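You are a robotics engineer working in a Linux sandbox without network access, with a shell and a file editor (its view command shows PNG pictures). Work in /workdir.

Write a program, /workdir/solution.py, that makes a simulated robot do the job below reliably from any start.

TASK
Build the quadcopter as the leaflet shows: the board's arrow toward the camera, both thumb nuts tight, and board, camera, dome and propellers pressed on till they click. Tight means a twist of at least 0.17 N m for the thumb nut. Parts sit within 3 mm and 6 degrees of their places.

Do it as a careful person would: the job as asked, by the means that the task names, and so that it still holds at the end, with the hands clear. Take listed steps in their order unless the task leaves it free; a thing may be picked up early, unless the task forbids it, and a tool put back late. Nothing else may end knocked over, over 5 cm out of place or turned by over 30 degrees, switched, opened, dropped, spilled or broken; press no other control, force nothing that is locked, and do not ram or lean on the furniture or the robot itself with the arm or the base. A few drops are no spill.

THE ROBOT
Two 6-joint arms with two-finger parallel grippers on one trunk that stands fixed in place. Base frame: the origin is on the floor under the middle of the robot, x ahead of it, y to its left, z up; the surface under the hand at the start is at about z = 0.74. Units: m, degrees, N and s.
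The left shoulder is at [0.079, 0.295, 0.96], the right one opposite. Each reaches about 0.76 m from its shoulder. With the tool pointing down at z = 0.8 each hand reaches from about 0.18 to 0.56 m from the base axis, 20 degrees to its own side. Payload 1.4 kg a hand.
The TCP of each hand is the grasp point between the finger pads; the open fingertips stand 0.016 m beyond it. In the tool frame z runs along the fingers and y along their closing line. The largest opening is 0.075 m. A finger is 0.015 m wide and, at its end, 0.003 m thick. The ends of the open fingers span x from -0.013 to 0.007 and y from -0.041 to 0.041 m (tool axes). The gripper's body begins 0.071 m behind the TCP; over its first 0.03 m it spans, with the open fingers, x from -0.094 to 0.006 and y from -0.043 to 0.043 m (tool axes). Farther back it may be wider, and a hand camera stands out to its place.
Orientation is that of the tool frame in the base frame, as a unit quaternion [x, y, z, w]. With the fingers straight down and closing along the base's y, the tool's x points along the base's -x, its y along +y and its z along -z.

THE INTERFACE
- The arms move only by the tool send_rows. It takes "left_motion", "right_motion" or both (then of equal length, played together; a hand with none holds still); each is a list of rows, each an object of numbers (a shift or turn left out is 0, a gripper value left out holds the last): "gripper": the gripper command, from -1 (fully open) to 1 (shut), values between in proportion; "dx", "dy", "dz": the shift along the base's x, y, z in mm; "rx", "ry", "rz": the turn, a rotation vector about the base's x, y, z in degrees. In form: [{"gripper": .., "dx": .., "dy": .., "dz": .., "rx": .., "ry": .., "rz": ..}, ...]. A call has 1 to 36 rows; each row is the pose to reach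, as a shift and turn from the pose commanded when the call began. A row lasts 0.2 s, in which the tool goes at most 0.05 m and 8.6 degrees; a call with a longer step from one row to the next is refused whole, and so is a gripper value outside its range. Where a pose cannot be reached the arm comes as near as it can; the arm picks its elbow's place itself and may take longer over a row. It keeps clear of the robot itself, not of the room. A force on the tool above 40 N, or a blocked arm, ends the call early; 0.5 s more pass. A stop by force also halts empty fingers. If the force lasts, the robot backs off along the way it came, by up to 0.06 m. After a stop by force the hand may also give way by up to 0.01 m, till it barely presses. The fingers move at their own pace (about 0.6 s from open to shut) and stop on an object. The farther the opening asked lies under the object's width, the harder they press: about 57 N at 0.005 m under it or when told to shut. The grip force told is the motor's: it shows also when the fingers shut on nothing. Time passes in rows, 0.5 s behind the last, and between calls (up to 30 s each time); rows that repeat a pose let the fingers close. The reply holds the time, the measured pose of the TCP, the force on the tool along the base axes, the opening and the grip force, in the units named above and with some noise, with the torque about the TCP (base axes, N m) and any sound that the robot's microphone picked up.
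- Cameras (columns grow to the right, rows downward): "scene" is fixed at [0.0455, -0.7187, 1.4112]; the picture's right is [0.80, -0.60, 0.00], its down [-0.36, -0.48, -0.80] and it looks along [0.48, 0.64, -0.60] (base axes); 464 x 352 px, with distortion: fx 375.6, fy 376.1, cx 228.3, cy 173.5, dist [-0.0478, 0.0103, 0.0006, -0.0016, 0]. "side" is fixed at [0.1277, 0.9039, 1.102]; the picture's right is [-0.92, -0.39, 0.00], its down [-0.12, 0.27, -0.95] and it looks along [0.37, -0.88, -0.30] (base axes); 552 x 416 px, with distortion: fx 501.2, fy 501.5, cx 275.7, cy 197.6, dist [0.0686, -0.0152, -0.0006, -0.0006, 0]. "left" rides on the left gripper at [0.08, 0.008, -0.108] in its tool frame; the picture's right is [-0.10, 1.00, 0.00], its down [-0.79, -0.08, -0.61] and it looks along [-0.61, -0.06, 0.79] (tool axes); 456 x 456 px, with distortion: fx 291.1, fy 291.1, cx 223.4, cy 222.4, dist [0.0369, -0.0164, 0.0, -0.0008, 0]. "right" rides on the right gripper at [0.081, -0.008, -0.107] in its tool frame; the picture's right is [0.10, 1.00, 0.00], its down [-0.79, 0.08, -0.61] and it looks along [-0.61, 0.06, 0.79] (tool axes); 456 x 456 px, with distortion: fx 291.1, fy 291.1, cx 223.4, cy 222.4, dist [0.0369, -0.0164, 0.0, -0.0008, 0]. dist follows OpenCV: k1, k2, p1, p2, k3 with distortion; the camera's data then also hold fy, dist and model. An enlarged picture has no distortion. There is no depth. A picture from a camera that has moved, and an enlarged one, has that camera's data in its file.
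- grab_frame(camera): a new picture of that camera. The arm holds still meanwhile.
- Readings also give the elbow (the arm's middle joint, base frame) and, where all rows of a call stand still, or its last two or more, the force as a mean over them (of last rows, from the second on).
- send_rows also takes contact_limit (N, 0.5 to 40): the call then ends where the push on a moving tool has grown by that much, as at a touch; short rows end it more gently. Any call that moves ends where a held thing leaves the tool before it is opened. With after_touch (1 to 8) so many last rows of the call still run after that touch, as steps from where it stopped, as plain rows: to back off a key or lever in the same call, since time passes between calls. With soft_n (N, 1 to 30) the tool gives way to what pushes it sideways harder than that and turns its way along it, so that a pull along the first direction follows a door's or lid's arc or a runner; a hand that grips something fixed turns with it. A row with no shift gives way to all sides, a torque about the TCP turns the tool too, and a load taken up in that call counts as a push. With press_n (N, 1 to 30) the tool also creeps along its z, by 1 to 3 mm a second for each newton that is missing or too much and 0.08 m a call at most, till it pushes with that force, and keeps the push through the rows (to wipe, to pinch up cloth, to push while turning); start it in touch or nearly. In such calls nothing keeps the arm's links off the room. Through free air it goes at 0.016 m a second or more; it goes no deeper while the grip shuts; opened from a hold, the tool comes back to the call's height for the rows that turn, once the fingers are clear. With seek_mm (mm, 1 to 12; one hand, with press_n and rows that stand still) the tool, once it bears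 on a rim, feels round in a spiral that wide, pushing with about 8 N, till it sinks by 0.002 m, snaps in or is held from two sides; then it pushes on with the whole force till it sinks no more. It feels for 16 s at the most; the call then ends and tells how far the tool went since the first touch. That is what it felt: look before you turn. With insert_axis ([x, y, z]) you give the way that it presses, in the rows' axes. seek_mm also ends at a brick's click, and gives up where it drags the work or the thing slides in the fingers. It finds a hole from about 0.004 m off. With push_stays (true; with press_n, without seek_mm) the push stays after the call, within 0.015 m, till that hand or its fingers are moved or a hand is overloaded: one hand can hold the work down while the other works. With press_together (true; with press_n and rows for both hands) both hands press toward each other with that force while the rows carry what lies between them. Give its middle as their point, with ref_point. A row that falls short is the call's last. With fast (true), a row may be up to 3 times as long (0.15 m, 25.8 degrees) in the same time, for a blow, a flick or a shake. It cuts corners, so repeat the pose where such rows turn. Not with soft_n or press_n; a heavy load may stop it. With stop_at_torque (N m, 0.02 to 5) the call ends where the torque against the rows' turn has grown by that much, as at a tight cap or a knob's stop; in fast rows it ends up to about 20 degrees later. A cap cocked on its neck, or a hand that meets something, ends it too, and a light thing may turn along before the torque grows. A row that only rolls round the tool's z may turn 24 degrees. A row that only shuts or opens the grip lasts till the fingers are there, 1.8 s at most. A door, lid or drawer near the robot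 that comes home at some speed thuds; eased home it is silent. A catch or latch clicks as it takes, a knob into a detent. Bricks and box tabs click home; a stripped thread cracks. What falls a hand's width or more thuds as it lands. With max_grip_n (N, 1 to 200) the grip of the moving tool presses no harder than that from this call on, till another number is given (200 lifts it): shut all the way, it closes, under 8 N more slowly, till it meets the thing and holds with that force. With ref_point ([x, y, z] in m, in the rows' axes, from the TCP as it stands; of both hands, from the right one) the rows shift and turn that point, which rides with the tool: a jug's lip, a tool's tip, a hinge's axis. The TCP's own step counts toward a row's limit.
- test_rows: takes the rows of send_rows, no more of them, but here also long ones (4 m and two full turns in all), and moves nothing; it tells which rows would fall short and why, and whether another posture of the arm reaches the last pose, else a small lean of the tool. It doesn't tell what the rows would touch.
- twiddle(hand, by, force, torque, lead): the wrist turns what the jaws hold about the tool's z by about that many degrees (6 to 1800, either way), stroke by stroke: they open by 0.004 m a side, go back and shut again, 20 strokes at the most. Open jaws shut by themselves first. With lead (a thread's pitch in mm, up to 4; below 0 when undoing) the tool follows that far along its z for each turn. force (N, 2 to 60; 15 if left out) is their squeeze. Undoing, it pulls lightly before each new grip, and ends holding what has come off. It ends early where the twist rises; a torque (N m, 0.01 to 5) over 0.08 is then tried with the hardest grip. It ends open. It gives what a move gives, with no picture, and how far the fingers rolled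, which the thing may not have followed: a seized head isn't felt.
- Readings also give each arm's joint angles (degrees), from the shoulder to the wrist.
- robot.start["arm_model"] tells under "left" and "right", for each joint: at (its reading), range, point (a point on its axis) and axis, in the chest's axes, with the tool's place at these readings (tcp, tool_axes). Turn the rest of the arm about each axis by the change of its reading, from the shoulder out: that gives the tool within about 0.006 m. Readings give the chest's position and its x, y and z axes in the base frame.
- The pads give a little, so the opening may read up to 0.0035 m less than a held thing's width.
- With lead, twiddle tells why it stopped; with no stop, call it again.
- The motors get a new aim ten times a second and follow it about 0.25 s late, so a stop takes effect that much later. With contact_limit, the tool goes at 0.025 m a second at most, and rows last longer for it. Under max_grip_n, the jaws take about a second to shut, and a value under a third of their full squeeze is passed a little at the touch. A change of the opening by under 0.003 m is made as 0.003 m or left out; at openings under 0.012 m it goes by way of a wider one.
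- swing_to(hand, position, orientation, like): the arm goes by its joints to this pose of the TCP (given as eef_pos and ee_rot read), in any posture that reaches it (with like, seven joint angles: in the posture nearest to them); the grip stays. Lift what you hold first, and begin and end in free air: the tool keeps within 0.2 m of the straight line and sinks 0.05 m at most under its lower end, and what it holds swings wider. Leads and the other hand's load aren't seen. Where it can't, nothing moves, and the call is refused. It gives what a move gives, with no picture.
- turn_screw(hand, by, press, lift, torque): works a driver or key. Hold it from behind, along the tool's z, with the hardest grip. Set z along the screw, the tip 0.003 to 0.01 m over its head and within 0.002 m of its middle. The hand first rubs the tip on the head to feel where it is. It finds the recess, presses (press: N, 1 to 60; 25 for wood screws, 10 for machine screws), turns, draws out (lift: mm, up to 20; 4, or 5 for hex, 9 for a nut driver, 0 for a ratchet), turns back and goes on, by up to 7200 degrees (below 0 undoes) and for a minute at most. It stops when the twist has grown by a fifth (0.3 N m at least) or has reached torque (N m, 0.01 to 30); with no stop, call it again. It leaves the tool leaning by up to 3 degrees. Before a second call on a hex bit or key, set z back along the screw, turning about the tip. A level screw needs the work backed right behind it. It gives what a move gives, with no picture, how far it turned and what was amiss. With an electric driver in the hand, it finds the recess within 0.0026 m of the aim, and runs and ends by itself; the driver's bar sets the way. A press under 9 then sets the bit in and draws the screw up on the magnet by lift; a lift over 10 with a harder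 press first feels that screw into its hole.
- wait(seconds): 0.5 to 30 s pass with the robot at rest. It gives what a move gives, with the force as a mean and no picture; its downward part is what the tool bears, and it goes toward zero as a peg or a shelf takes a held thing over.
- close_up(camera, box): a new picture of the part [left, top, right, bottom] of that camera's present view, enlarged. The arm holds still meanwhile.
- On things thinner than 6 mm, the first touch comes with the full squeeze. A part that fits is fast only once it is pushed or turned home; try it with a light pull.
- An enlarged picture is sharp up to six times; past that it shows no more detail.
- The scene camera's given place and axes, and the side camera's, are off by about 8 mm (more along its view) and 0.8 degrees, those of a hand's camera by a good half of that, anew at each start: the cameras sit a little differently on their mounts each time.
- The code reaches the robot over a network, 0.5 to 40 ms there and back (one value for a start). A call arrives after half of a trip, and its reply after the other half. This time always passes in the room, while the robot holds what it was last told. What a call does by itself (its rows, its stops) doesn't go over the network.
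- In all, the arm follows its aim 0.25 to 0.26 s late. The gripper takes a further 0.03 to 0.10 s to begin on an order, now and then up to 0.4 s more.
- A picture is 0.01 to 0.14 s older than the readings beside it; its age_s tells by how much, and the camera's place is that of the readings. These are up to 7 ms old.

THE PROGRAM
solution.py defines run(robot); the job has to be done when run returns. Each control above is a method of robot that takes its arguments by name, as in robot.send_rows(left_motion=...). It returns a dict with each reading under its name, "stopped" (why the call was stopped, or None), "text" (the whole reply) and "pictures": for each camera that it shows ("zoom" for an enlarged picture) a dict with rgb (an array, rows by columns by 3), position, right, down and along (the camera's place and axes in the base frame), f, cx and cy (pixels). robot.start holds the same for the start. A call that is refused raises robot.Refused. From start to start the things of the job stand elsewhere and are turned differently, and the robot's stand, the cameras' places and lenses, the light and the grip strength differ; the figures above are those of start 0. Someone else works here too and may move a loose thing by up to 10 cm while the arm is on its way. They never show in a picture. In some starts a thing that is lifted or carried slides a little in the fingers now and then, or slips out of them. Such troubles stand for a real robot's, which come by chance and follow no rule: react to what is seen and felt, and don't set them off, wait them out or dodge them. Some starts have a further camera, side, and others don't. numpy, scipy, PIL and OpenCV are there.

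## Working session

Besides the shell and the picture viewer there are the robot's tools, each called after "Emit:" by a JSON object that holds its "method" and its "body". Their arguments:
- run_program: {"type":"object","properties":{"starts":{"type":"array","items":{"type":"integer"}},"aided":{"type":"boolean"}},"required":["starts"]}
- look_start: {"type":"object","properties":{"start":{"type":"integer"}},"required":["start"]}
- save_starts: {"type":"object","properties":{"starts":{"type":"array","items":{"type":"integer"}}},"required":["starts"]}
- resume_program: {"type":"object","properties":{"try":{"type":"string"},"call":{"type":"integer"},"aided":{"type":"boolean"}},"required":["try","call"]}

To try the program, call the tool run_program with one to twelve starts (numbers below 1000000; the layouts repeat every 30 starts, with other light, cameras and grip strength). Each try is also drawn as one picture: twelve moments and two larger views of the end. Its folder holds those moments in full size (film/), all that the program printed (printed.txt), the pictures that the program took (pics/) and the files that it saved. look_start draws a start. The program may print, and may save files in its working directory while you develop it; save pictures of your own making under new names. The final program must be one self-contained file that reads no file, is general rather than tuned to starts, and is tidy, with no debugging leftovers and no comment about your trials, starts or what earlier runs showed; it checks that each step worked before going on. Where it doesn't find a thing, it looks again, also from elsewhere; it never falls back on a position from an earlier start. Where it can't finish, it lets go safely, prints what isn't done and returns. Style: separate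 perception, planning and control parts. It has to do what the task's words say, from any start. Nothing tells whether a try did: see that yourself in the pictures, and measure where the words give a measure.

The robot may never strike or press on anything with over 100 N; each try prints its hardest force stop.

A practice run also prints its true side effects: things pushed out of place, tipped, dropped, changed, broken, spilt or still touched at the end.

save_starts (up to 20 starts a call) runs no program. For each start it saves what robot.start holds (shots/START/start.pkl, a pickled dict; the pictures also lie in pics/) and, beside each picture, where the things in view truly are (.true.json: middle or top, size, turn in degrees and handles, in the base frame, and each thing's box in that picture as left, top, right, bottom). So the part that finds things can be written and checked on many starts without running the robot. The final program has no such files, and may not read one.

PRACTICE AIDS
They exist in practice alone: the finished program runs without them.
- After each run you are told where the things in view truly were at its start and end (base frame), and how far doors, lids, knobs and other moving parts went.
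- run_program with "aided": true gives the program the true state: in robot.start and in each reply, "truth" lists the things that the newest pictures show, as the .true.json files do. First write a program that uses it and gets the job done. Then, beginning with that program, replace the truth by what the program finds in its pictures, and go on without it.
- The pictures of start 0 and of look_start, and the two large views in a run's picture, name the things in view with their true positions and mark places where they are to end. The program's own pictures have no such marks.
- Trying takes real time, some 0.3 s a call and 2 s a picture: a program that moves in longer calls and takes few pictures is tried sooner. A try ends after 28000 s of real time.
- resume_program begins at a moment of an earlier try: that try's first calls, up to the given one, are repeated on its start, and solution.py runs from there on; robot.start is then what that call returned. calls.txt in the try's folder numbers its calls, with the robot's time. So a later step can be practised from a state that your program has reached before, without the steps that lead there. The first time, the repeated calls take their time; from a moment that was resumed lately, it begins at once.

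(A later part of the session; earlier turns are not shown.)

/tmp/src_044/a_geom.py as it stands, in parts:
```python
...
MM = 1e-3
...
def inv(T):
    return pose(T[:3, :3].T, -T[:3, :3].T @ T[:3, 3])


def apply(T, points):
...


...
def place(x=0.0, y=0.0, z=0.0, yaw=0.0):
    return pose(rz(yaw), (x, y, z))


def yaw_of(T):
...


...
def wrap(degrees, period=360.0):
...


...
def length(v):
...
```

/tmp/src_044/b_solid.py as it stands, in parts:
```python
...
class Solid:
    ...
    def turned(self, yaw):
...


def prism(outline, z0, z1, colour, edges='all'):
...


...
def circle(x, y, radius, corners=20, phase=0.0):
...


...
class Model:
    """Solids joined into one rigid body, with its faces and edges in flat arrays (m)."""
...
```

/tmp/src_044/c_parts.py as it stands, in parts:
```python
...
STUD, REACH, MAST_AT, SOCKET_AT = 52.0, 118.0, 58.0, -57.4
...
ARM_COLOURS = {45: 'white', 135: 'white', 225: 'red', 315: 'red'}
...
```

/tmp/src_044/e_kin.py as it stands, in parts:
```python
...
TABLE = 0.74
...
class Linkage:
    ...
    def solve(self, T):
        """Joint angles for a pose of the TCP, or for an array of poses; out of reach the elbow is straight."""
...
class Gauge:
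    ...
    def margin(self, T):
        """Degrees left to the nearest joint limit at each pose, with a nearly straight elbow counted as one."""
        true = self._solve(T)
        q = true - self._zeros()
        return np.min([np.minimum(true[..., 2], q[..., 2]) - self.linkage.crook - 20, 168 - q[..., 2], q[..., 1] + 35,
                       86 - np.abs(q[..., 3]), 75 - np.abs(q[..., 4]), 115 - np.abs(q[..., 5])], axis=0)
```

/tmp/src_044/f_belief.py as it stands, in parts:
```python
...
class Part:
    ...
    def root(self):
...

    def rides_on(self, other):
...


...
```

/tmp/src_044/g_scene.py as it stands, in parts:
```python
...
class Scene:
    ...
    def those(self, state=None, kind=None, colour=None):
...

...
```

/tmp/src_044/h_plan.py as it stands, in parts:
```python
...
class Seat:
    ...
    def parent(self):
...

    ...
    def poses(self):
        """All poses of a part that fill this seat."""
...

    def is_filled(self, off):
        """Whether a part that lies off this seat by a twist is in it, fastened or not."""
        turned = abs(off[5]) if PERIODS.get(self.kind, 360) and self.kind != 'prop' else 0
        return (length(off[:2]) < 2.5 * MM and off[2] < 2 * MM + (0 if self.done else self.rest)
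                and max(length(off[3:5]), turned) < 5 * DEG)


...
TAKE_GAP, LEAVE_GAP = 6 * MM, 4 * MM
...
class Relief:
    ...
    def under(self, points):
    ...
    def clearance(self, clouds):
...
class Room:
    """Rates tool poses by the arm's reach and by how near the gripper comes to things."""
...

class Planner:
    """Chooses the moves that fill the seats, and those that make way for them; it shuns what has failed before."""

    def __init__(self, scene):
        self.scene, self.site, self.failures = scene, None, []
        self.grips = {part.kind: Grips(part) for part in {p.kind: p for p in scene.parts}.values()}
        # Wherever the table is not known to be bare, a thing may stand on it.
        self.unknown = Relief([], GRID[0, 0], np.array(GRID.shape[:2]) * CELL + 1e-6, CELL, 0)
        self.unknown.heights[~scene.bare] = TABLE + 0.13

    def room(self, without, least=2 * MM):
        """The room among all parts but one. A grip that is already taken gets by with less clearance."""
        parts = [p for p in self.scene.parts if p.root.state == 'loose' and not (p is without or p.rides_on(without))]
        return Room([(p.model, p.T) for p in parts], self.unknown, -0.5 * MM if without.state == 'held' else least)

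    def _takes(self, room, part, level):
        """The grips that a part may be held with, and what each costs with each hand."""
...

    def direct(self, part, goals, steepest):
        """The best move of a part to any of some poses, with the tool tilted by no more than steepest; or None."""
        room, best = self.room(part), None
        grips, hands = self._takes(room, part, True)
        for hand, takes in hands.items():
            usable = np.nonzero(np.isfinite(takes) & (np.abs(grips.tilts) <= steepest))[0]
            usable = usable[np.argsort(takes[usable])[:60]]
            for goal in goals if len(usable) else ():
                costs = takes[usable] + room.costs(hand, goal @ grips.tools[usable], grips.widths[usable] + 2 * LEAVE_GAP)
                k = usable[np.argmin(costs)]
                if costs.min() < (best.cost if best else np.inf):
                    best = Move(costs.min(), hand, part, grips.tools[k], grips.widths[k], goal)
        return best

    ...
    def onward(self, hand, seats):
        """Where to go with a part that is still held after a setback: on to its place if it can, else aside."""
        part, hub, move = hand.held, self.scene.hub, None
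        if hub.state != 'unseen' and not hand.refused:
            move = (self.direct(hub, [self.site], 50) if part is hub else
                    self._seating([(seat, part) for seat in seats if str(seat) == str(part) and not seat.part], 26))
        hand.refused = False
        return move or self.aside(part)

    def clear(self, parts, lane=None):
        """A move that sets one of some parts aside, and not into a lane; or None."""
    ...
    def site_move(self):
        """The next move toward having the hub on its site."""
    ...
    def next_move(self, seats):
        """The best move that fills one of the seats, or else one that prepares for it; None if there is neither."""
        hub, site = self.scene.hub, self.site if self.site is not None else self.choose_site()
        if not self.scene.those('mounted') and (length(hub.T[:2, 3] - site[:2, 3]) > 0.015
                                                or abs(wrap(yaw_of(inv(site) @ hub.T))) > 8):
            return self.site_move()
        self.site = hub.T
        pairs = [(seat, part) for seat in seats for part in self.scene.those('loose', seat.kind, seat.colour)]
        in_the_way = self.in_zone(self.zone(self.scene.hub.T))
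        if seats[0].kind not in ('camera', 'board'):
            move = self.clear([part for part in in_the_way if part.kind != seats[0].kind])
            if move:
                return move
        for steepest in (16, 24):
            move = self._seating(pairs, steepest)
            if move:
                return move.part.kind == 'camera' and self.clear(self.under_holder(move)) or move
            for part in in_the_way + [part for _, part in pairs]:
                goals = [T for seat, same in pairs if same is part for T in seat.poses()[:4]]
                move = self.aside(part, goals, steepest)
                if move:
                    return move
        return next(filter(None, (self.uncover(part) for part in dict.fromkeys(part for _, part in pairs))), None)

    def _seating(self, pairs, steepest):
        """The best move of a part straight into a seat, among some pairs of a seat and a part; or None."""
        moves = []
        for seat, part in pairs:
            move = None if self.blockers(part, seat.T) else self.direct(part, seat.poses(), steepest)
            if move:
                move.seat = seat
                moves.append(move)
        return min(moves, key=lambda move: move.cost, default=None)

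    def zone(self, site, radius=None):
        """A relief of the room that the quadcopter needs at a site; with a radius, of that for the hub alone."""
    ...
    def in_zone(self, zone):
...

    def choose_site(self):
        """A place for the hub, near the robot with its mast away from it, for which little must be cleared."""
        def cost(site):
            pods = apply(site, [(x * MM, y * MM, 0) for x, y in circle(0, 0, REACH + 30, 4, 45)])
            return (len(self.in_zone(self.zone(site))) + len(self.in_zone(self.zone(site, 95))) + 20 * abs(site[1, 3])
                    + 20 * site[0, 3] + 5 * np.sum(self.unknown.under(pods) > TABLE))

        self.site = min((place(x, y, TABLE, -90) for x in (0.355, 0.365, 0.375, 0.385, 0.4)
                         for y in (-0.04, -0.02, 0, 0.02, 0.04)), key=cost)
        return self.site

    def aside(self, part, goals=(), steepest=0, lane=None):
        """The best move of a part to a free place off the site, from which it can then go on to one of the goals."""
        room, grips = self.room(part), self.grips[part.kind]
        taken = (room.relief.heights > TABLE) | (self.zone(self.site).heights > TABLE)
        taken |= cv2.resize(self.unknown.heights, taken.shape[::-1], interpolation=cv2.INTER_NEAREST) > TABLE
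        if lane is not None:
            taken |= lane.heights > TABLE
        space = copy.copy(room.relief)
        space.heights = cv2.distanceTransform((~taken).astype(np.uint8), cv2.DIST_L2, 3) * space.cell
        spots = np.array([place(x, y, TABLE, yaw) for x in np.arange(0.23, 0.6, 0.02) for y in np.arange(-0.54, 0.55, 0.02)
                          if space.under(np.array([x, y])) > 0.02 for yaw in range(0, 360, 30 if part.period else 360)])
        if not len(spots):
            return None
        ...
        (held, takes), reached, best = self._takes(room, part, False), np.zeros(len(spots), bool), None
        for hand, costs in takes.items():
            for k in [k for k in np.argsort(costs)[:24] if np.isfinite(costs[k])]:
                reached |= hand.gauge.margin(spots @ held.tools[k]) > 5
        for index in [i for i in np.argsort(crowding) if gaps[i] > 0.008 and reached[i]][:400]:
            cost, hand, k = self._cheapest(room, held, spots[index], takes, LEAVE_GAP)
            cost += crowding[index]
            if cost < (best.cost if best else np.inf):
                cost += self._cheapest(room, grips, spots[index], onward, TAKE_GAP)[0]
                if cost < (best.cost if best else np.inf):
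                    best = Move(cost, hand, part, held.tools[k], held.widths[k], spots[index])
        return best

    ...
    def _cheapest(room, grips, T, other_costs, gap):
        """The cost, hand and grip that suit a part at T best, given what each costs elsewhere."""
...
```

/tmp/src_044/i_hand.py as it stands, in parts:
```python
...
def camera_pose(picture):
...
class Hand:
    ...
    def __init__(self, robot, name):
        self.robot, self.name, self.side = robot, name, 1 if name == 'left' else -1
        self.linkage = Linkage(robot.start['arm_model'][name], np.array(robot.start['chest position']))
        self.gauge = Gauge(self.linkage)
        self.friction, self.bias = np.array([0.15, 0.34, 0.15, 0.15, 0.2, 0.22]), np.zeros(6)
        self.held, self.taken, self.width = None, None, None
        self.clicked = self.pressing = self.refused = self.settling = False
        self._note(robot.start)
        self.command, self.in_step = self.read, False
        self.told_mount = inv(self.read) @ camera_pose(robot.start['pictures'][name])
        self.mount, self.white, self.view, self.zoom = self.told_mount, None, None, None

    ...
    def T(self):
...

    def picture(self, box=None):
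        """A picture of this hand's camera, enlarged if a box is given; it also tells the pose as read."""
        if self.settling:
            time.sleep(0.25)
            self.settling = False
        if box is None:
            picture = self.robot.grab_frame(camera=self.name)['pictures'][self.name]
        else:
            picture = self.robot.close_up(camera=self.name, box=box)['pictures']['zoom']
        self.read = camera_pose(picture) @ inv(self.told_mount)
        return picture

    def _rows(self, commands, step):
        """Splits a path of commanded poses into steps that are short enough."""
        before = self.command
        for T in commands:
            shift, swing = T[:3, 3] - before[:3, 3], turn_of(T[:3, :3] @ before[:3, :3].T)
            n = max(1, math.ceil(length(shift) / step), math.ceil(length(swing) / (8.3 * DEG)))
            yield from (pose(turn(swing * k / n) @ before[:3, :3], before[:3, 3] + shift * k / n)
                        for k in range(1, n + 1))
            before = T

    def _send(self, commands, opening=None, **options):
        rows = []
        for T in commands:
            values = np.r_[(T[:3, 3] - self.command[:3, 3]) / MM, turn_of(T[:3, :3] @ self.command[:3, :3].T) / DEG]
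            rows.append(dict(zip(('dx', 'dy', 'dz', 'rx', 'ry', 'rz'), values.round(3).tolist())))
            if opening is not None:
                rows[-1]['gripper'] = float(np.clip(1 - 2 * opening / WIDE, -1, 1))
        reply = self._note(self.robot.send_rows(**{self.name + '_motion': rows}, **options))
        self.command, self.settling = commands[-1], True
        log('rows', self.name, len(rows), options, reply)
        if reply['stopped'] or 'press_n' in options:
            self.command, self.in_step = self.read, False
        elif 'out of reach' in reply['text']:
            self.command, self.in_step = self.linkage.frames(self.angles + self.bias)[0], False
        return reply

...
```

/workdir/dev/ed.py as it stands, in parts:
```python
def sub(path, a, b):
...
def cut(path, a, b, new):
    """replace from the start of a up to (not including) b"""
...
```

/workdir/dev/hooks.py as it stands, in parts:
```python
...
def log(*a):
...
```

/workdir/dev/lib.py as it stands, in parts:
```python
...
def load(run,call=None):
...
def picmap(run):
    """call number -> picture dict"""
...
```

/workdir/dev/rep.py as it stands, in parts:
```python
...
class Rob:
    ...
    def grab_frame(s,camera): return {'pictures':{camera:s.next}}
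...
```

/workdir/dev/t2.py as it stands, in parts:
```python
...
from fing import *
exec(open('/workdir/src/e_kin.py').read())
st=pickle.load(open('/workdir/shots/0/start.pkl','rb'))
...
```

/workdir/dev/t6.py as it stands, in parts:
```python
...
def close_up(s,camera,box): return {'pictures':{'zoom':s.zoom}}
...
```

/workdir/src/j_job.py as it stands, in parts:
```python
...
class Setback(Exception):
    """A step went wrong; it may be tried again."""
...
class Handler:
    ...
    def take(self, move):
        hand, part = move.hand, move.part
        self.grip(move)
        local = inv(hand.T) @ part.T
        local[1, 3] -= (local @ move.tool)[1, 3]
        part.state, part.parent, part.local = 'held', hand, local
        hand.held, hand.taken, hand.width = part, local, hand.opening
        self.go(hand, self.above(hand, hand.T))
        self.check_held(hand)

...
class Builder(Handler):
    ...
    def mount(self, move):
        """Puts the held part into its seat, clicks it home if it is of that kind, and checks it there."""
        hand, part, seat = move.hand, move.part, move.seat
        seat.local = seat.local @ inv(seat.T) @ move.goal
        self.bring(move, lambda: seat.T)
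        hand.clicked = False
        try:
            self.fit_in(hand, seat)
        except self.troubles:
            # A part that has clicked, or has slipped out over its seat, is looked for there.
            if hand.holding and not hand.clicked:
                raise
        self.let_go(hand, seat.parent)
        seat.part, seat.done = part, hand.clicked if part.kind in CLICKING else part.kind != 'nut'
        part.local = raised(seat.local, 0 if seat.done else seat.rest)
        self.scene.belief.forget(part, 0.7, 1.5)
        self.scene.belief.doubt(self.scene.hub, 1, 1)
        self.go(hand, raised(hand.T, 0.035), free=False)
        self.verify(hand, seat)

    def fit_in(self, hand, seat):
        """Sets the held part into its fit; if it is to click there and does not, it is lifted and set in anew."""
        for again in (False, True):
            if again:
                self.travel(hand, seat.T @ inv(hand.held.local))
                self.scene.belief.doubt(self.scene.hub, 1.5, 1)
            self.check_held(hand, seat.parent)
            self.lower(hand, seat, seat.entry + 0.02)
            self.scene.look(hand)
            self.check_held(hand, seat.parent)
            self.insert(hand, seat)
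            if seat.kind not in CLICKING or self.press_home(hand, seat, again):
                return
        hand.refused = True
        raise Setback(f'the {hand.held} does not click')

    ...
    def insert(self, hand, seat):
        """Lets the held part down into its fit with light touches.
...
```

```bash
cd /workdir && export OMP_NUM_THREADS=1 OPENBLAS_NUM_THREADS=1 && cat > /tmp/ch2.py <<'E'
exec(open('/workdir/dev/lib.py').read())
seqs=[]
for d in sorted(glob.glob('/workdir/runs/044_*')):
    run=os.path.basename(d); b=load(run,150); pm=picmap(run)
    Q={}
    for l in open(d+'/log.txt'):
        w=l.split()
        if len(w)>18 and w[2]=='Q': Q[int(w[0])]=(w[3],np.array(w[13:19],float),np.array(w[7:13],float))
    for c,(name,q,cmd) in Q.items():
        h=b.hands[name=='right']; k=c+1; s=[q[2]]
        while k in pm:
            s.append(h.linkage.solve(camera_pose(json.load(open(pm[k])))@inv(h.told_mount))[2]); k+=1
        if len(s)>1 and abs(s[1]-s[0])<5: seqs.append((run,c,name,q,np.array(s)))
big=[x for x in seqs if len(x[4])>2 and np.abs(np.diff(x[4][1:])).max()>0.15]
print(len(seqs),sum(len(x[4])>2 for x in seqs),len(big))
from collections import Counter
print(Counter((x[0][9:],x[2]) for x in big))
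for r,c,n,q,s in big[::max(1,len(big)//25)]: print(r,c,n,q[1:4].round(0),s-s[-1])
d=np.array([abs(x[4][1]-x[4][0]) for x in seqs]); print(np.percentile(d,[50,75,90,95,99]))
E
python3 /tmp/ch2.py | head -60
```

```text
3088 1411 44
Counter({('151', 'left'): 7, ('141', 'right'): 6, ('151', 'right'): 4, ('157', 'right'): 4, ('160', 'left'): 4, ('173', 'left'): 4, ('157', 'left'): 3, ('150', 'left'): 2, ('154', 'left'): 2, ('155', 'right'): 2, ('141', 'left'): 1, ('152', 'left'): 1, ('154', 'right'): 1, ('155', 'left'): 1, ('176', 'left'): 1, ('176', 'right'): 1})
044_start141 376 right [61. 38. 80.] [ 0.77 -0.43 -0.14  0.  ]
044_start141 462 right [46. 70. 71.] [ 0.66  0.11 -0.11  0.  ]
044_start141 881 right [63. 42. 83.] [ 1.36 -0.4   0.  ]
044_start141 892 right [32. 96. 60.] [-0.62  0.21 -0.03 -0.01  0.  ]
044_start141 917 left [34. 78. 50.] [0.11 0.33 0.01 0.  ]
044_start141 1076 right [54. 57. 75.] [-0.78 -0.81  0.  ]
044_start141 1109 right [  5. 133.  45.] [-0.23 -0.16  0.  ]
044_start150 202 left [47. 70. 61.] [0.52 0.48 0.  ]
044_start150 223 left [55. 61. 63.] [0.56 0.39 0.  ]
044_start151 156 left [60. 44. 79.] [-0.59 -0.78 -0.24  0.  ]
044_start151 399 right [51. 60. 65.] [0.28 0.21 0.19 0.  ]
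044_start151 596 left [51. 60. 72.] [0.95 0.37 0.11 0.  ]
044_start151 762 right [60. 47. 70.] [0.14 0.54 0.  ]
044_start151 850 left [33. 79. 53.] [-0.59  0.39  0.  ]
044_start151 855 left [33. 79. 52.] [-1.34  0.37  0.  ]
044_start151 863 left [33. 79. 52.] [-0.88  0.38  0.  ]
044_start151 874 left [68. 31. 86.] [-1.69 -0.57  0.  ]
044_start151 877 left [61. 47. 72.] [0.32 1.43 0.  ]
044_start151 1031 right [53. 61. 31.] [ 0.24 -0.19  0.  ]
044_start151 1059 right [49. 64. 64.] [-0.14 -0.18  0.01  0.  ]
044_start152 14 left [47. 51. 57.] [0.15 0.19 0.03 0.   0.  ]
044_start154 104 right [32. 96. 54.] [-0.21 -0.22  0.  ]
044_start154 399 left [56. 57. 33.] [0.37 0.17 0.  ]
044_start154 806 left [65. 37. 61.] [1.53 0.58 0.  ]
044_start155 389 left [42. 77. 62.] [-0.45 -0.22  0.01  0.  ]
044_start155 804 right [64. 36. 68.] [-0.02 -0.58  0.  ]
044_start155 920 right [58. 49. 69.] [0.21 0.22 0.  ]
044_start157 96 left [56. 54. 56.] [0.3  0.21 0.  ]
044_start157 330 left [57. 45. 78.] [ 0.99 -0.42 -0.27  0.  ]
044_start157 388 right [ 12. 125.   6.] [-0.24 -0.26  0.  ]
044_start157 595 right [56. 50. 68.] [-0.11 -0.18 -0.17  0.  ]
044_start157 768 right [50. 64. 61.] [ 0.04 -0.27 -0.26 -0.01 -0.01  0.  ]
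044_start157 818 right [61. 45. 69.] [-0.11  0.7   0.  ]
044_start157 1264 left [ 34. 105.  -7.] [-0.43 -0.24  0.  ]
044_start160 255 left [53. 53. 72.] [0.29 0.45 0.02 0.  ]
044_start160 277 left [ 12. 124.  42.] [-0.08 -0.15  0.  ]
044_start160 286 left [56. 47. 74.] [ 0.84  1.27 -0.    0.  ]
044_start160 1050 left [51. 61. 65.] [ 0.59  0.21 -0.01  0.  ]
044_start173 17 left [45. 53. 52.] [ 0.21  0.37  0.   -0.01  0.  ]
044_start173 88 left [49. 65. 63.] [-0.6  -0.39  0.  ]
044_start173 164 left [ 16. 118.  43.] [-0.31 -0.16  0.  ]
044_start173 441 left [39. 83. 51.] [0.28 0.29 0.  ]
044_start176 238 left [52. 56. 72.] [-0.15 -0.23  0.01  0.  ]
044_start176 801 right [47. 59. 42.] [0.   0.16 0.  ]
[0.15 0.26 0.41 0.57 1.13]
```

```bash
cd /workdir
cat > /tmp/e1.py <<'E'
import sys; sys.path.insert(0,'/workdir/dev')
from ed import *
# 1 seat
sub('j_job.py',"        seat.local = seat.local @ inv(seat.T) @ move.goal\n","        seat.turn_like(move.goal)\n")
sub('h_plan.py','''    def is_filled(self, off):''','''    def turn_like(self, goal):
        """Of the poses that fill this seat, settles on the one that is turned most like a goal."""
        self.local = inv(self.parent.T) @ min(self.poses(), key=lambda T: abs(wrap(yaw_of(inv(T) @ goal))))

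    def is_filled(self, off):''')
# 2 overhang
sub('h_plan.py','''        if not self.scene.those('mounted') and (length(hub.T[:2, 3] - site[:2, 3]) > 0.015
                                                or abs(wrap(yaw_of(inv(site) @ hub.T))) > 8):
            return self.site_move()
''','''        off_site = length(hub.T[:2, 3] - site[:2, 3]) > 0.015 or abs(wrap(yaw_of(inv(site) @ hub.T))) > 8
        if not self.scene.those('mounted', 'arm') and (off_site or self.overhang(hub.T, 6) > self.overhang(site, 12)):
            return self.site_move()
''')
cut('h_plan.py','''    def choose_site(self):''','''    def aside(self''','''    def overhang(self, site, radius):
        """The share of some circles (mm) round the motors that is not over the bare table with the hub at a site."""
        rims = [(x * MM, y * MM, 0) for motor in circle(0, 0, REACH, 4, 45) for x, y in circle(*motor, radius, 12)]
        return np.mean(self.unknown.under(apply(site, rims)) > TABLE)

    def choose_site(self):
        """A place for the hub, near the robot with its mast away from it, for which little must be cleared.

        The arms rest on the pods under their motors, so these have to stand on the table.
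        """
        def cost(site):
            return (len(self.in_zone(self.zone(site))) + len(self.in_zone(self.zone(site, 95))) + 20 * abs(site[1, 3])
                    + 20 * site[0, 3] + 200 * self.overhang(site, 14) + 20 * self.overhang(site, 25))

        self.site = min((place(x, y, TABLE, -90) for x in np.arange(0.355, 0.44, 0.01)
                         for y in (-0.04, -0.02, 0, 0.02, 0.04)), key=cost)
        return self.site

''')
# 3 trunk
sub('e_kin.py','''        """Degrees left to the nearest joint limit at each pose, with a nearly straight elbow counted as one."""''',
'''        """Degrees left to the nearest limit at each pose: a joint's end, a nearly straight elbow, or the trunk."""''')
sub('e_kin.py','''86 - np.abs(q[..., 3]), 75 - np.abs(q[..., 4]), 115 - np.abs(q[..., 5])], axis=0)''',
'''86 - np.abs(q[..., 3]), 75 - np.abs(q[..., 4]), 115 - np.abs(q[..., 5]),
                       66 + q[..., 0] * np.sign(self.linkage.foot[1])], axis=0)''')
# 4 view
sub('h_plan.py','''    def direct(self, part, goals, steepest):
        """The best move of a part to any of some poses, with the tool tilted by no more than steepest; or None."""''',
'''    def direct(self, part, goals, steepest, watched=None):
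        """The best move of a part to any of some poses, with the tool tilted by no more than steepest; or None.

        A part that is to be watched on the way should not lie beyond the hand's camera, which does not look that way.
        """''')
sub('h_plan.py','''                costs = takes[usable] + room.costs(hand, goal @ grips.tools[usable], grips.widths[usable] + 2 * LEAVE_GAP)
''','''                tools = goal @ grips.tools[usable]
                costs = takes[usable] + room.costs(hand, tools, grips.widths[usable] + 2 * LEAVE_GAP)
                if watched:
                    costs += 150 * np.maximum(np.sum((watched.T[:3, 3] - tools[:, :3, 3]) * tools[:, :3, 0], 1) - 0.07, 0)
''')
sub('h_plan.py','self.direct(part, seat.poses(), steepest)','self.direct(part, seat.poses(), steepest, seat.parent)')
# 5 loop breaker
sub('h_plan.py','''        if hub.state != 'unseen' and not hand.refused:
''','''        hand.balks += 1
        if hub.state != 'unseen' and hand.balks < 3:
''')
sub('h_plan.py','''        hand.refused = False
''','')
sub('i_hand.py','''        self.held, self.taken, self.width = None, None, None
        self.clicked = self.pressing = self.refused = self.settling = False''','''        self.held, self.taken, self.width, self.balks = None, None, None, 0
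        self.clicked = self.pressing = self.swaying = False''')
sub('j_job.py','''        hand.refused = True
        raise Setback(f'the {hand.held} does not click')''','''        hand.balks += 2
        raise Setback(f'the {hand.held} does not click')''')
sub('j_job.py','''        hand.refused = True
        raise Setback(f'the {part} does not go in')''','''        hand.balks += 2
        raise Setback(f'the {part} does not go in')''')
sub('j_job.py','hand.held, hand.taken, hand.width = part, local, hand.opening','hand.held, hand.taken, hand.width, hand.balks = part, local, hand.opening, 0')
# 6 retake
cut('i_hand.py','''    def picture(self, box=None):''','''    def _rows(''','''    def picture(self, box=None):
        """A picture of this hand's camera, enlarged if a box is given; it is taken anew while the arm still sways."""
        for _ in range(4):
            if self.swaying:
                time.sleep(0.3)
            if box is None:
                picture = self.robot.grab_frame(camera=self.name)['pictures'][self.name]
            else:
                picture = self.robot.close_up(camera=self.name, box=box)['pictures']['zoom']
            before, self.read = self.angles, camera_pose(picture) @ inv(self.told_mount)
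            self.swaying = np.abs(self.angles - before).max() > 0.45
            if not self.swaying:
                break
        return picture

''')
sub('i_hand.py','self.command, self.settling = commands[-1], True','self.command, self.swaying = commands[-1], True')
E
python3 /tmp/e1.py; grep -n "refused\|settling" src/*.py dev/*.py | head; cat dev/ed.py; sed -n '/^def fresh/,/^def /p' dev/hooks.py dev/xl.py; cat dev/simplan.py
```

```text
dev/ex1.py:10:            print('refused',str(e)[:100]); return None
dev/xl.py:8:        for k,v in dict(clicked=False,pressing=False,refused=False,width=None,zoom=None,settling=False).items():
def sub(path, a, b):
    path=path if path[0]=='/' else '/workdir/src/'+path; s=open(path).read()
    assert s.count(a)==1, (path,s.count(a),a)
    open(path,'w').write(s.replace(a,b))
def cut(path, a, b, new):
    """replace from the start of a up to (not including) b"""
    path=path if path[0]=='/' else '/workdir/src/'+path; s=open(path).read()
    assert s.count(a)==1, (path,s.count(a),a)
    i=s.index(a); j=s.index(b,i+1) if b else len(s)
    open(path,'w').write(s[:i]+new+s[j:])
def fresh(b):
    b.planner.grips={p.kind:Grips(p) for p in {p.kind:p for p in b.scene.parts}.values()}
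    for p in b.scene.parts: p.model=Model(SOLIDS[p.kind](p.colour))
    if not hasattr(b,'steps'): b.steps=leaflet(b.scene.hub)
    for st in b.steps:
        for s in st: s.entry,s.rest=np.array(FITS[s.kind])*MM
    for h in b.hands:
        for k,v in dict(clicked=False,pressing=False,refused=False,width=None,zoom=None,settling=False).items():
            if not hasattr(h,k): setattr(h,k,v)
    for p in b.scene.parts:
        if not hasattr(p,'sought'): p.sought=False
    if not isinstance(getattr(b.scene,'hints',None),dict): b.scene.hints={str(p):[] for p in b.scene.parts}
    if not hasattr(b.planner,'failures'): b.planner.failures=[]
    if not hasattr(b.scene,'bare'): b.scene.bare=b.planner.unknown.heights<TABLE
    if not hasattr(b,'running'): b.running={h:[0.08] for h in b.hands}
    return b
def side(robot,p,w=.16,cam='side'):
exec(open('/workdir/dev/lib.py').read())
def nudge(b,p,rng):
    P=b.planner; rel=P.room(p).relief.grown(.004)
    for _ in range(30):
        a=rng.uniform(0,6.28); T=pose(None,np.array([np.cos(a),np.sin(a),0])*rng.uniform(.04,.1))@p.T; f=apply(T,np.c_[footprint(p),np.zeros(len(footprint(p)))])
        if rel.under(f).max()<TABLE and P.unknown.under(f).max()<TABLE and min(length((h.linkage.foot-T[:3,3])[:2]) for h in b.hands)<max(.62,min(length((h.linkage.foot-p.T[:3,3])[:2]) for h in b.hands)): p.local=T; return True
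def simulate(run,call=None,pics=None,quiet=False,seed=None):
    rng=np.random.default_rng(seed); done=set()
    b=load(run,call)
    if run.startswith('041') and call is None: remap(b,'/workdir/runs/'+run)
    P=b.planner; sc=b.scene; out=[]; n=0; t0=time.time()
    while b.left_to_do() and n<90:
        seats=b.left_to_do()[0]; n+=1
        placed=next((s for s in seats if s.part),None)
        if placed:
            if placed.kind=='nut':
                hand=b.hands[0] if placed.T[1,3]>sc.hub.T[1,3] else b.hands[1]
                if P.steadying(b.other(hand),placed.part.T[:3,3]) is None: out.append('NOHOLD')
                if not [h for h in range(180,-181,-5) if hand.gauge.margin(on_nut(placed.part,h))>4]: out.append('NOHEAD')
            placed.done=True; continue
        m=P.next_move(seats)
        if m is None:
            out.append(f'STUCK {seats[0]}'); 
            if pics is not None: pics.append(topview(b))
            break
        if seed is not None and id(m.part) not in done and rng.random()<.25:
            done.add(id(m.part))
            if nudge(b,m.part,rng): out.append('~'+m.part.kind); continue
        p=m.part; tilt=180-tilt_of(m.tool)
        if m.stroke is not None:
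            out.append(f'RAKE {p.kind} c{m.cost:.0f} t{tilt:.0f} L{length(m.stroke)*1e3:.0f} turn{yaw_of(inv(p.T)@m.goal):.0f}')
            if pics is not None: pics.append(topview(b,[(p.model,m.goal),(gripper_model(0),p.T@m.tool)]))
        elif not m.seat: out.append(f'{p.kind}>{tilt:.0f}')
        elif m.cost>7: out.append(f'{p.kind}!{m.cost:.0f}')
        if m.seat:
            s=m.seat; s.local=s.local@inv(s.T)@m.goal; s.part=p; s.done=p.kind!='nut'; p.state='mounted'; p.parent=s.parent; p.local=s.local
        else: p.local=m.goal
    print(run,n,f'{time.time()-t0:.0f}s',' '.join(out),flush=True); return b
if __name__=='__main__':
    pics=[]
    for r in sys.argv[2:]: simulate(r,pics=pics,seed=(int(os.environ['SEED'])*1000+int(r.split('start')[1])) if 'SEED' in os.environ else None)
    for i,p in enumerate(pics): cv2.imwrite(f'/tmp/sp_{sys.argv[1]}_{i}.png',p)
```

```bash
cd /workdir && export OMP_NUM_THREADS=1 OPENBLAS_NUM_THREADS=1 && sed -i 's/refused=False,width=None,zoom=None,settling=False/balks=0,width=None,zoom=None,swaying=False/' dev/xl.py && sed -i "s/s.local=s.local@inv(s.T)@m.goal;/s.turn_like(m.goal);/; s/print(run,n,f'/print(run,n,(P.site[:2,3]*1000).round(),f'/" dev/simplan.py && (python3 dev/simplan.py a 044_start173 042_start143 044_start157 044_start176 044_start150 044_start137 > /tmp/a.txt 2>&1 & python3 dev/simplan.py b 044_start151 044_start152 044_start160 042_start135 042_start126 042_start129 > /tmp/b.txt 2>&1; wait); cat /tmp/a.txt /tmp/b.txt | cut -c1-420
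```

```text
044_start173 32 [415. -40.] 15s nut>0 nut>0 dome>16 hub>32 arm>0 arm>0 camera>0 guard>32 guard>40 guard>48 RAKE guard c8 t40 L67 turn10 guard>40 STUCK teal battery
042_start143 32 [415. -40.] 14s nut>0 nut>0 dome>16 hub>32 arm>8 arm>0 camera>0 guard>32 guard>48 guard>32 RAKE guard c8 t40 L67 turn10 guard>40 STUCK teal battery
044_start157 33 [395.   0.] 17s board>0 nut>0 hub>16 plate>0 nut>0 guard!7 guard>24 RAKE prop c18 t52 L87 turn-40 prop>40 RAKE battery c11 t40 L57 turn39 battery>40 RAKE dome c13 t58 L77 turn21 dome>40
044_start176 30 [395.   0.] 9s battery>0 board>0 nut>0 hub>24 guard>24 nut>24 RAKE guard c12 t58 L87 turn1 guard>48 dome>48
044_start150 31 [375.   0.] 9s prop>0 hub>24 plate>40 nut>0 arm>32 nut>48 guard!7 guard>32 guard>40 guard>24 dome>48
044_start137 33 [365. -40.] 11s prop>0 camera>0 hub>24 battery>16 plate>40 nut>0 plate>40 guard>24 guard>32 guard>32 guard>48 dome>48
044_start151 26 [425.   0.] 5s hub>24 plate>0 battery>32 RAKE dome c12 t32 L27 turn-15 dome>32
044_start152 30 [375.  20.] 10s camera>0 hub>0 arm>8 plate>8 nut>0 guard!7 guard>48 RAKE battery c14 t40 L47 turn-20 battery>48 dome>48
044_start160 27 [415.   0.] 24s dome>0 hub>16 plate>0 prop>0 nut>0 RAKE prop c10 t40 L27 turn-18 RAKE prop c11 t40 L17 turn-9 RAKE prop c12 t24 L17 turn1 STUCK orange prop
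042_start135 29 [365.  40.] 9s arm>0 board>0 nut>0 hub>0 battery>16 guard!7 RAKE guard c11 t58 L97 turn11 guard>40 dome>48
042_start126 33 [425. -20.] 13s battery>24 hub>16 guard>40 prop>0 nut>0 camera>40 board>48 guard>32 guard>40 RAKE guard c10 t52 L87 turn8 guard>40 dome>0
042_start129 41 [435.   0.] 90s plate>8 hub>24 battery>0 nut>0 nut>48 guard>40 guard>48 RAKE prop c7 t24 L67 turn25 RAKE prop c7 t24 L37 turn-2 RAKE prop c6 t24 L17 turn5 RAKE prop c7 t24 L17 turn6 RAKE prop c8 t24 L17 turn6 RAKE prop c9 t24 L17 turn7 RAKE prop c10 t24 L17 turn8 RAKE prop c11 t24 L17 turn9 RAKE prop c11 t24 L17 turn10 RAKE prop c13 t24 L17 turn10 RAKE prop c14 t24 L17 turn10 RAKE prop c16 t24 L17 tur
```

```bash
cd /workdir && python3 dev/tile.py v/a.png 1 0.8 /tmp/sp_a_1.png /tmp/sp_b_5.png; ls /tmp/sp_[ab]_*.png | wc -l
```

```text
32
```

View /workdir/v/a.png

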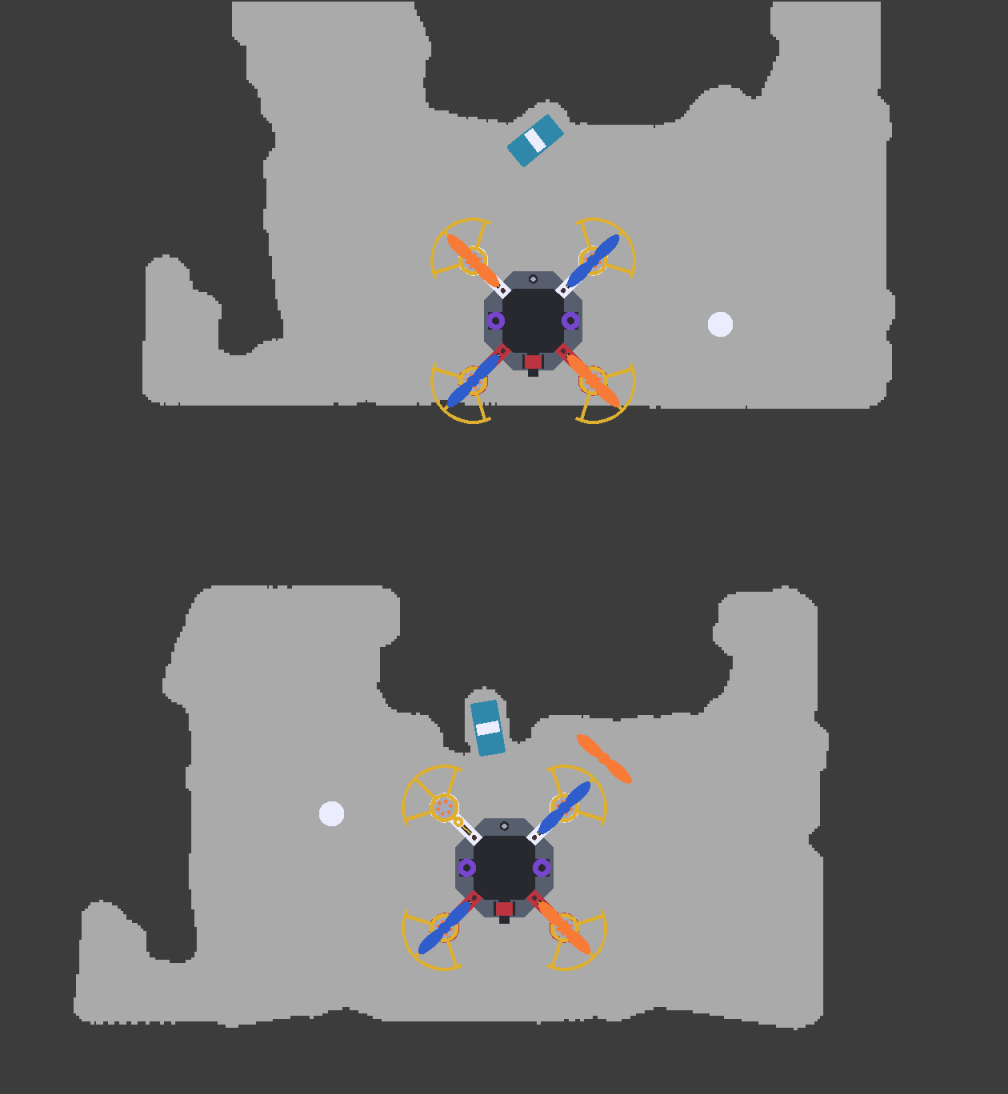

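```bash
cd /workdir && export OMP_NUM_THREADS=1 OPENBLAS_NUM_THREADS=1 && sed -n 1,12p src/c_parts.py && sed -n '/^def battery_solids/,/^def gripper_solids/p' src/c_parts.py && cat > /tmp/e2.py <<'E'
import sys; sys.path.insert(0,'/workdir/dev')
from ed import *
sub('h_plan.py','''                    + 20 * site[0, 3] + 200 * self.overhang(site, 14) + 20 * self.overhang(site, 25))
''','''                    + (site[0, 3] / 0.355) ** 10 + 300 * self.overhang(site, 14) + 10 * self.overhang(site, 25))
''')
sub('h_plan.py','np.arange(0.355, 0.44, 0.01)','np.arange(0.355, 0.43, 0.01)')
sub('h_plan.py','''    def room(self, without, least=2 * MM):
        """The room among all parts but one. A grip that is already taken gets by with less clearance."""
        parts = [p for p in self.scene.parts if p.root.state == 'loose' and not (p is without or p.rides_on(without))]
        return Room([(p.model, p.T) for p in parts], self.unknown, -0.5 * MM if without.state == 'held' else least)
''','''    def room(self, without, least=2 * MM, more=()):
        """The room among all parts but one, and more bodies. A grip that is already taken needs less clearance."""
        parts = [p for p in self.scene.parts if p.root.state == 'loose' and not (p is without or p.rides_on(without))]
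        bodies = [(p.model, p.T) for p in parts] + list(more)
        return Room(bodies, self.unknown, -0.5 * MM if without.state == 'held' else least)

    def cut_off(self):
        """The loose parts that would be out of the hands' reach behind the finished quadcopter, the nearest first."""
        room, parts = Room([(FINISHED, self.site)], self.unknown, 2 * MM), []
        for part in sorted(self.scene.those('loose'), key=lambda part: part.T[0, 3]):
            if part.T[0, 3] > self.site[0, 3] + 0.1 and part.kind != 'hub':
                if min(costs.min() for costs in self._takes(room, part, True)[1].values()) > 15:
                    parts.append(part)
        return parts
''')
sub('h_plan.py','''class Planner:
''','''# The rough shape of the finished quadcopter.
FINISHED = Model([prism(circle(0, 0, 75), 0, 65, 'grey'),
                  *[prism(circle(REACH, 0, 60), 0, 57, 'grey').turned(yaw) for yaw in ARM_COLOURS]])


class Planner:
''')
sub('h_plan.py','''            move = self.clear([part for part in in_the_way if part.kind != seats[0].kind])
            if move:
''','''            far = self.cut_off()
            move = (self.clear([part for part in in_the_way if part.kind != seats[0].kind] + far)
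                    or next(filter(None, map(self.uncover, far)), None))
            if move:
''')
sub('h_plan.py','''        room, grips = self.room(part), self.grips[part.kind]
        taken = (room''','''        room, grips = self.room(part), self.grips[part.kind]
        later = room if part.kind == 'hub' else self.room(part, more=[(FINISHED, self.site)])
        taken = (room''')
sub('h_plan.py','cost += self._cheapest(room, grips, spots[index], onward, TAKE_GAP)[0]','cost += self._cheapest(later, grips, spots[index], onward, TAKE_GAP)[0]')
E
python3 /tmp/e2.py; cat > dev/simall.sh <<'E'
#!/bin/bash
# simall.sh : planner dry run on one snapshot of each of the 30 layouts
cd /workdir; export OMP_NUM_THREADS=1 OPENBLAS_NUM_THREADS=1; rm -f /tmp/sp_[ab]_*
A="044_start150 044_start151 044_start152 031_start33 044_start154 044_start155 042_start126 044_start157 042_start128 042_start129 044_start160 031_start41 031_start42 041_start103 041_start104"
B="042_start135 044_start136 044_start137 041_start108 041_start109 042_start140 044_start141 041_start112 044_start173 042_start144 041_start115 044_start176 041_start117 041_start118 041_start119"
python3 dev/simplan.py a $A > /tmp/a.txt 2>&1 &
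python3 dev/simplan.py b $B > /tmp/b.txt 2>&1; wait
cat /tmp/a.txt /tmp/b.txt | sed -E 's/RAKE (\w+) c([0-9]+) t[0-9]+ L([0-9]+) turn-?[0-9]+/R:\1\/\3/g; s/_start/:/' | cut -c1-${W:-230}
E
chmod +x dev/simall.sh; dev/simall.sh
```

```text
# ======================================================================================
# Perception: the kit and the gripper (mm; each part stands on z = 0)
# ======================================================================================

DECK, BEAM, PLATE, MOTOR, MAST = 10.0, 23.5, 27.5, 43.0, 60.0
STUD, REACH, MAST_AT, SOCKET_AT = 52.0, 118.0, 58.0, -57.4
# The gripper's largest opening (m).
WIDE = 0.075
ARM_COLOURS = {45: 'white', 135: 'white', 225: 'red', 315: 'red'}
PROP_COLOURS = {45: 'blue', 135: 'orange', 225: 'blue', 315: 'orange'}


def battery_solids(colour):
    return [bevelled(18.35, 37, 0, 30, 2.2, colour, 'outline'), patch(rectangle(-15.6, 15.6, -7.1, 7.1), 30, 'white')]


def board_solids(colour):
    rail = Solid([[(x, y, z) for x, y in rectangle(12.4, 17.9 - d, d - 17.9, 17.9 - d)]
                  for d, z in ((2, 0), (0, 3), (0, 8))], 'black')
    return [box(-18, 18, -18, 18, 8, 10.6, colour), box(-4.6, 4.6, -4.6, 4.6, 10.6, 12, 'black'),
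            prism([(-7, -7), (0, -17), (7, -7)], 10.6, 12.3, 'yellow'),
            rail, rail.turned(180)]


def camera_solids(colour):
    lens = lathe(0, 0, [(7.05, 9), (7.05, 19.4), (6.4, 20)], 'black', 16).moved(pose(rx(90), (0, 0, 13 * MM)))
    return [bevelled(11, 9, 0, 24, 2, colour, 'all'), lens]


def nut_solids(colour):
    return [lathe(0, 0, [(7.45, 0), (7.45, 9)], colour), lathe(0, 0, [(12.3, 9), (12.3, 21)], colour, 24),
            patch(circle(0, 0, 4.5, 16), 21, 'black')]


def dome_solids(colour):
    return [lathe(0, 0, [(17.05, 0), (17.05, 12), (12.05, 16)], colour, 24)]


def prop_solids(colour):
    rings = [[(8.8 * math.sin(u) * math.cos(v), 1.1 * math.sin(u) * math.sin(v), 25.8 - 23.8 * math.cos(u))
              for v in np.arange(8) * math.pi / 4] for u in np.linspace(0.12, math.pi - 0.12, 9)]
    pitch = -18.8 if colour == 'blue' else 18.8
    blade = Solid(rings, colour, 'outline').moved(pose(rx(pitch) @ ry(90) @ rz(90), (0, 0, 4.9 * MM)))
    return [lathe(0, 0, [(7.5, 0), (7.5, 14), (4.5, 16)], colour), blade, blade.turned(180)]


def gripper_solids(opening):
044:150 30 [365.   0.] 7s prop>0 hub>24 plate>40 nut>0 arm>32 nut>48 guard!8 guard>32 guard>40 dome>48
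044:151 28 [395.   0.] 5s board>0 hub>24 plate>0 nut>0 nut>0 battery>32 dome>48
044:152 30 [375.  20.] 10s camera>0 hub>0 arm>8 plate>8 nut>0 dome>48 R:battery/77 guard!7 guard>48 battery>32
031:33 30 [355.   0.] 9s board>0 dome>0 hub>24 plate>16 camera>32 nut>32 guard>40 guard>32 guard>24
044:154 30 [365.  40.] 6s nut>0 dome>0 hub>16 plate>40 arm>0 camera>48 plate>40 guard>40 guard>40
044:155 27 [355.   0.] 4s plate>0 hub>24 prop>0 nut>0 battery>48 nut>40 guard!8
042:126 33 [365.   0.] 13s battery>24 prop>8 nut>0 hub>16 arm>0 camera>40 board>48 R:guard/47 guard>40 guard>32 guard>40 guard>48
044:157 34 [385. -20.] 18s board>0 nut>0 hub>16 plate>32 nut>0 R:battery/57 battery>40 R:dome/37 R:prop/87 plate>32 guard!7 guard>24 prop!8 prop>40 dome>48
042:128 33 [365.  20.] 12s plate>0 arm>0 arm>0 nut>0 hub>8 prop>0 camera>48 R:battery/57 arm>0 nut>48 guard!7 guard>32 guard>32 prop!8
042:129 30 [355.  20.] 7s battery>0 camera>0 hub>24 plate>8 nut>0 nut>48 guard!7 guard>40 guard>48 dome>48
044:160 28 [355. -20.] 5s prop>0 hub>16 plate>0 nut>0 nut>0 dome>0 battery>40 guard!8 prop!10
031:41 29 [355.  20.] 8s arm>0 prop>0 hub>16 guard>24 prop>0 nut>32 nut>40 dome>40
031:42 12 [355.  20.] 4s battery>0 prop>0 board>0 hub>24 plate>32 prop>0 STUCK white arm
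041:103 29 [365. -20.] 7s plate>40 arm>0 camera>0 nut>0 hub>32 guard!8 guard>48 guard>32 dome>48
041:104 30 [355.   0.] 7s battery>0 hub>16 arm>0 board>0 nut>0 dome>0 camera>32 plate>0 nut>48
042:135 29 [365.  40.] 9s arm>0 board>0 nut>0 hub>0 battery>24 R:guard/97 guard!7 guard>40 dome>48
044:136 31 [365.  40.] 8s plate>32 camera>0 nut>0 hub>24 board>48 nut>48 guard>40 guard>32 guard>32 dome>48
044:137 32 [355. -40.] 11s prop>0 camera>0 hub>24 nut>0 plate>24 plate>24 guard>24 guard>32 guard>32 guard>48 dome>48
041:108 34 [365.   0.] 11s plate>8 prop>0 board>0 hub>0 arm>0 arm>0 nut>0 camera>32 nut>48 guard>48 guard>32 prop>40 battery>32
041:109 31 [375. -40.] 9s battery>0 board>0 hub>24 nut>0 plate>8 guard>40 guard>32 guard>32 guard>32 dome>48
042:140 28 [355. -40.] 9s board>0 hub>24 plate>8 nut>0 R:battery/97 guard!7 guard!8 guard>48 dome>40
044:141 29 [355.   0.] 6s plate>32 nut>0 hub>24 battery>0 arm>0 board>48 nut>48 guard>40
041:112 14 [365.   0.] 4s battery>0 camera>0 nut>0 hub>24 board!8 plate>8 prop>0 nut>0 dome>40 STUCK white arm
044:173 35 [405. -20.] 14s nut>0 nut>0 dome>16 hub>32 arm>0 arm>0 camera>0 R:battery/57 battery>48 R:guard/67 guard>32 guard>40 guard>48 guard>40
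042:144 30 [395.  40.] 10s camera>0 hub>16 battery>32 plate>0 prop>0 nut>40 R:guard/47 guard>48 prop!7 dome>48
041:115 32 [365.   0.] 10s plate>0 board>0 nut>0 hub>24 nut>0 arm>48 guard>32 guard>32 guard>32 guard>48 dome>48
044:176 31 [365. -40.] 10s board>0 camera>0 nut>0 hub>24 battery>0 nut>24 plate>0 R:guard/97 guard>48 dome>48
041:117 32 [365.  20.] 9s arm>0 nut>0 hub>16 arm>0 guard>16 nut>0 dome>0 camera>0 guard>32 prop>40 battery>32
Traceback (most recent call last):
  File "/workdir/dev/simplan.py", line 41, in <module>
    for r in sys.argv[2:]: simulate(r,pics=pics,seed=(int(os.environ['SEED'])*1000+int(r.split('start')[1])) if 'SEED' in os.environ else None)
                           ~~~~~~~~^^^^^^^^^^^^^^^^^^^^^^^^^^^^^^^^^^^^^^^^^^^^^^^^^^^^^^^^^^^^^^^^^^^^^^^^^^^^^^^^^^^^^^^^^^^^^^^^^^^^^^^^^^^^
  File "/workdir/dev/simplan.py", line 9, in simulate
    b=load(run,call)
  File "<string>", line 29, in load
IndexError: list index out of range
```

```bash
cd /workdir && export OMP_NUM_THREADS=1 OPENBLAS_NUM_THREADS=1 && ls -d runs/*start11[289] runs/*start42; python3 - <<'E'
exec(open('/workdir/dev/lib.py').read())
for r in ('031_start42','041_start112'):
    b=load(r); print(r,[str(p) for p in b.scene.those('unseen')], sorted(int(f.split('_')[-1][:-4]) for f in glob.glob(f'/workdir/runs/{r}/snap_*.pkl'))[:12])
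E
```

```text
runs/031_start42
runs/041_start112
runs/042_start118
runs/042_start119
031_start42 ['white arm'] [91]
041_start112 ['white arm'] [122, 140, 160, 180, 198, 233, 266, 287, 306, 325, 345, 371]
```

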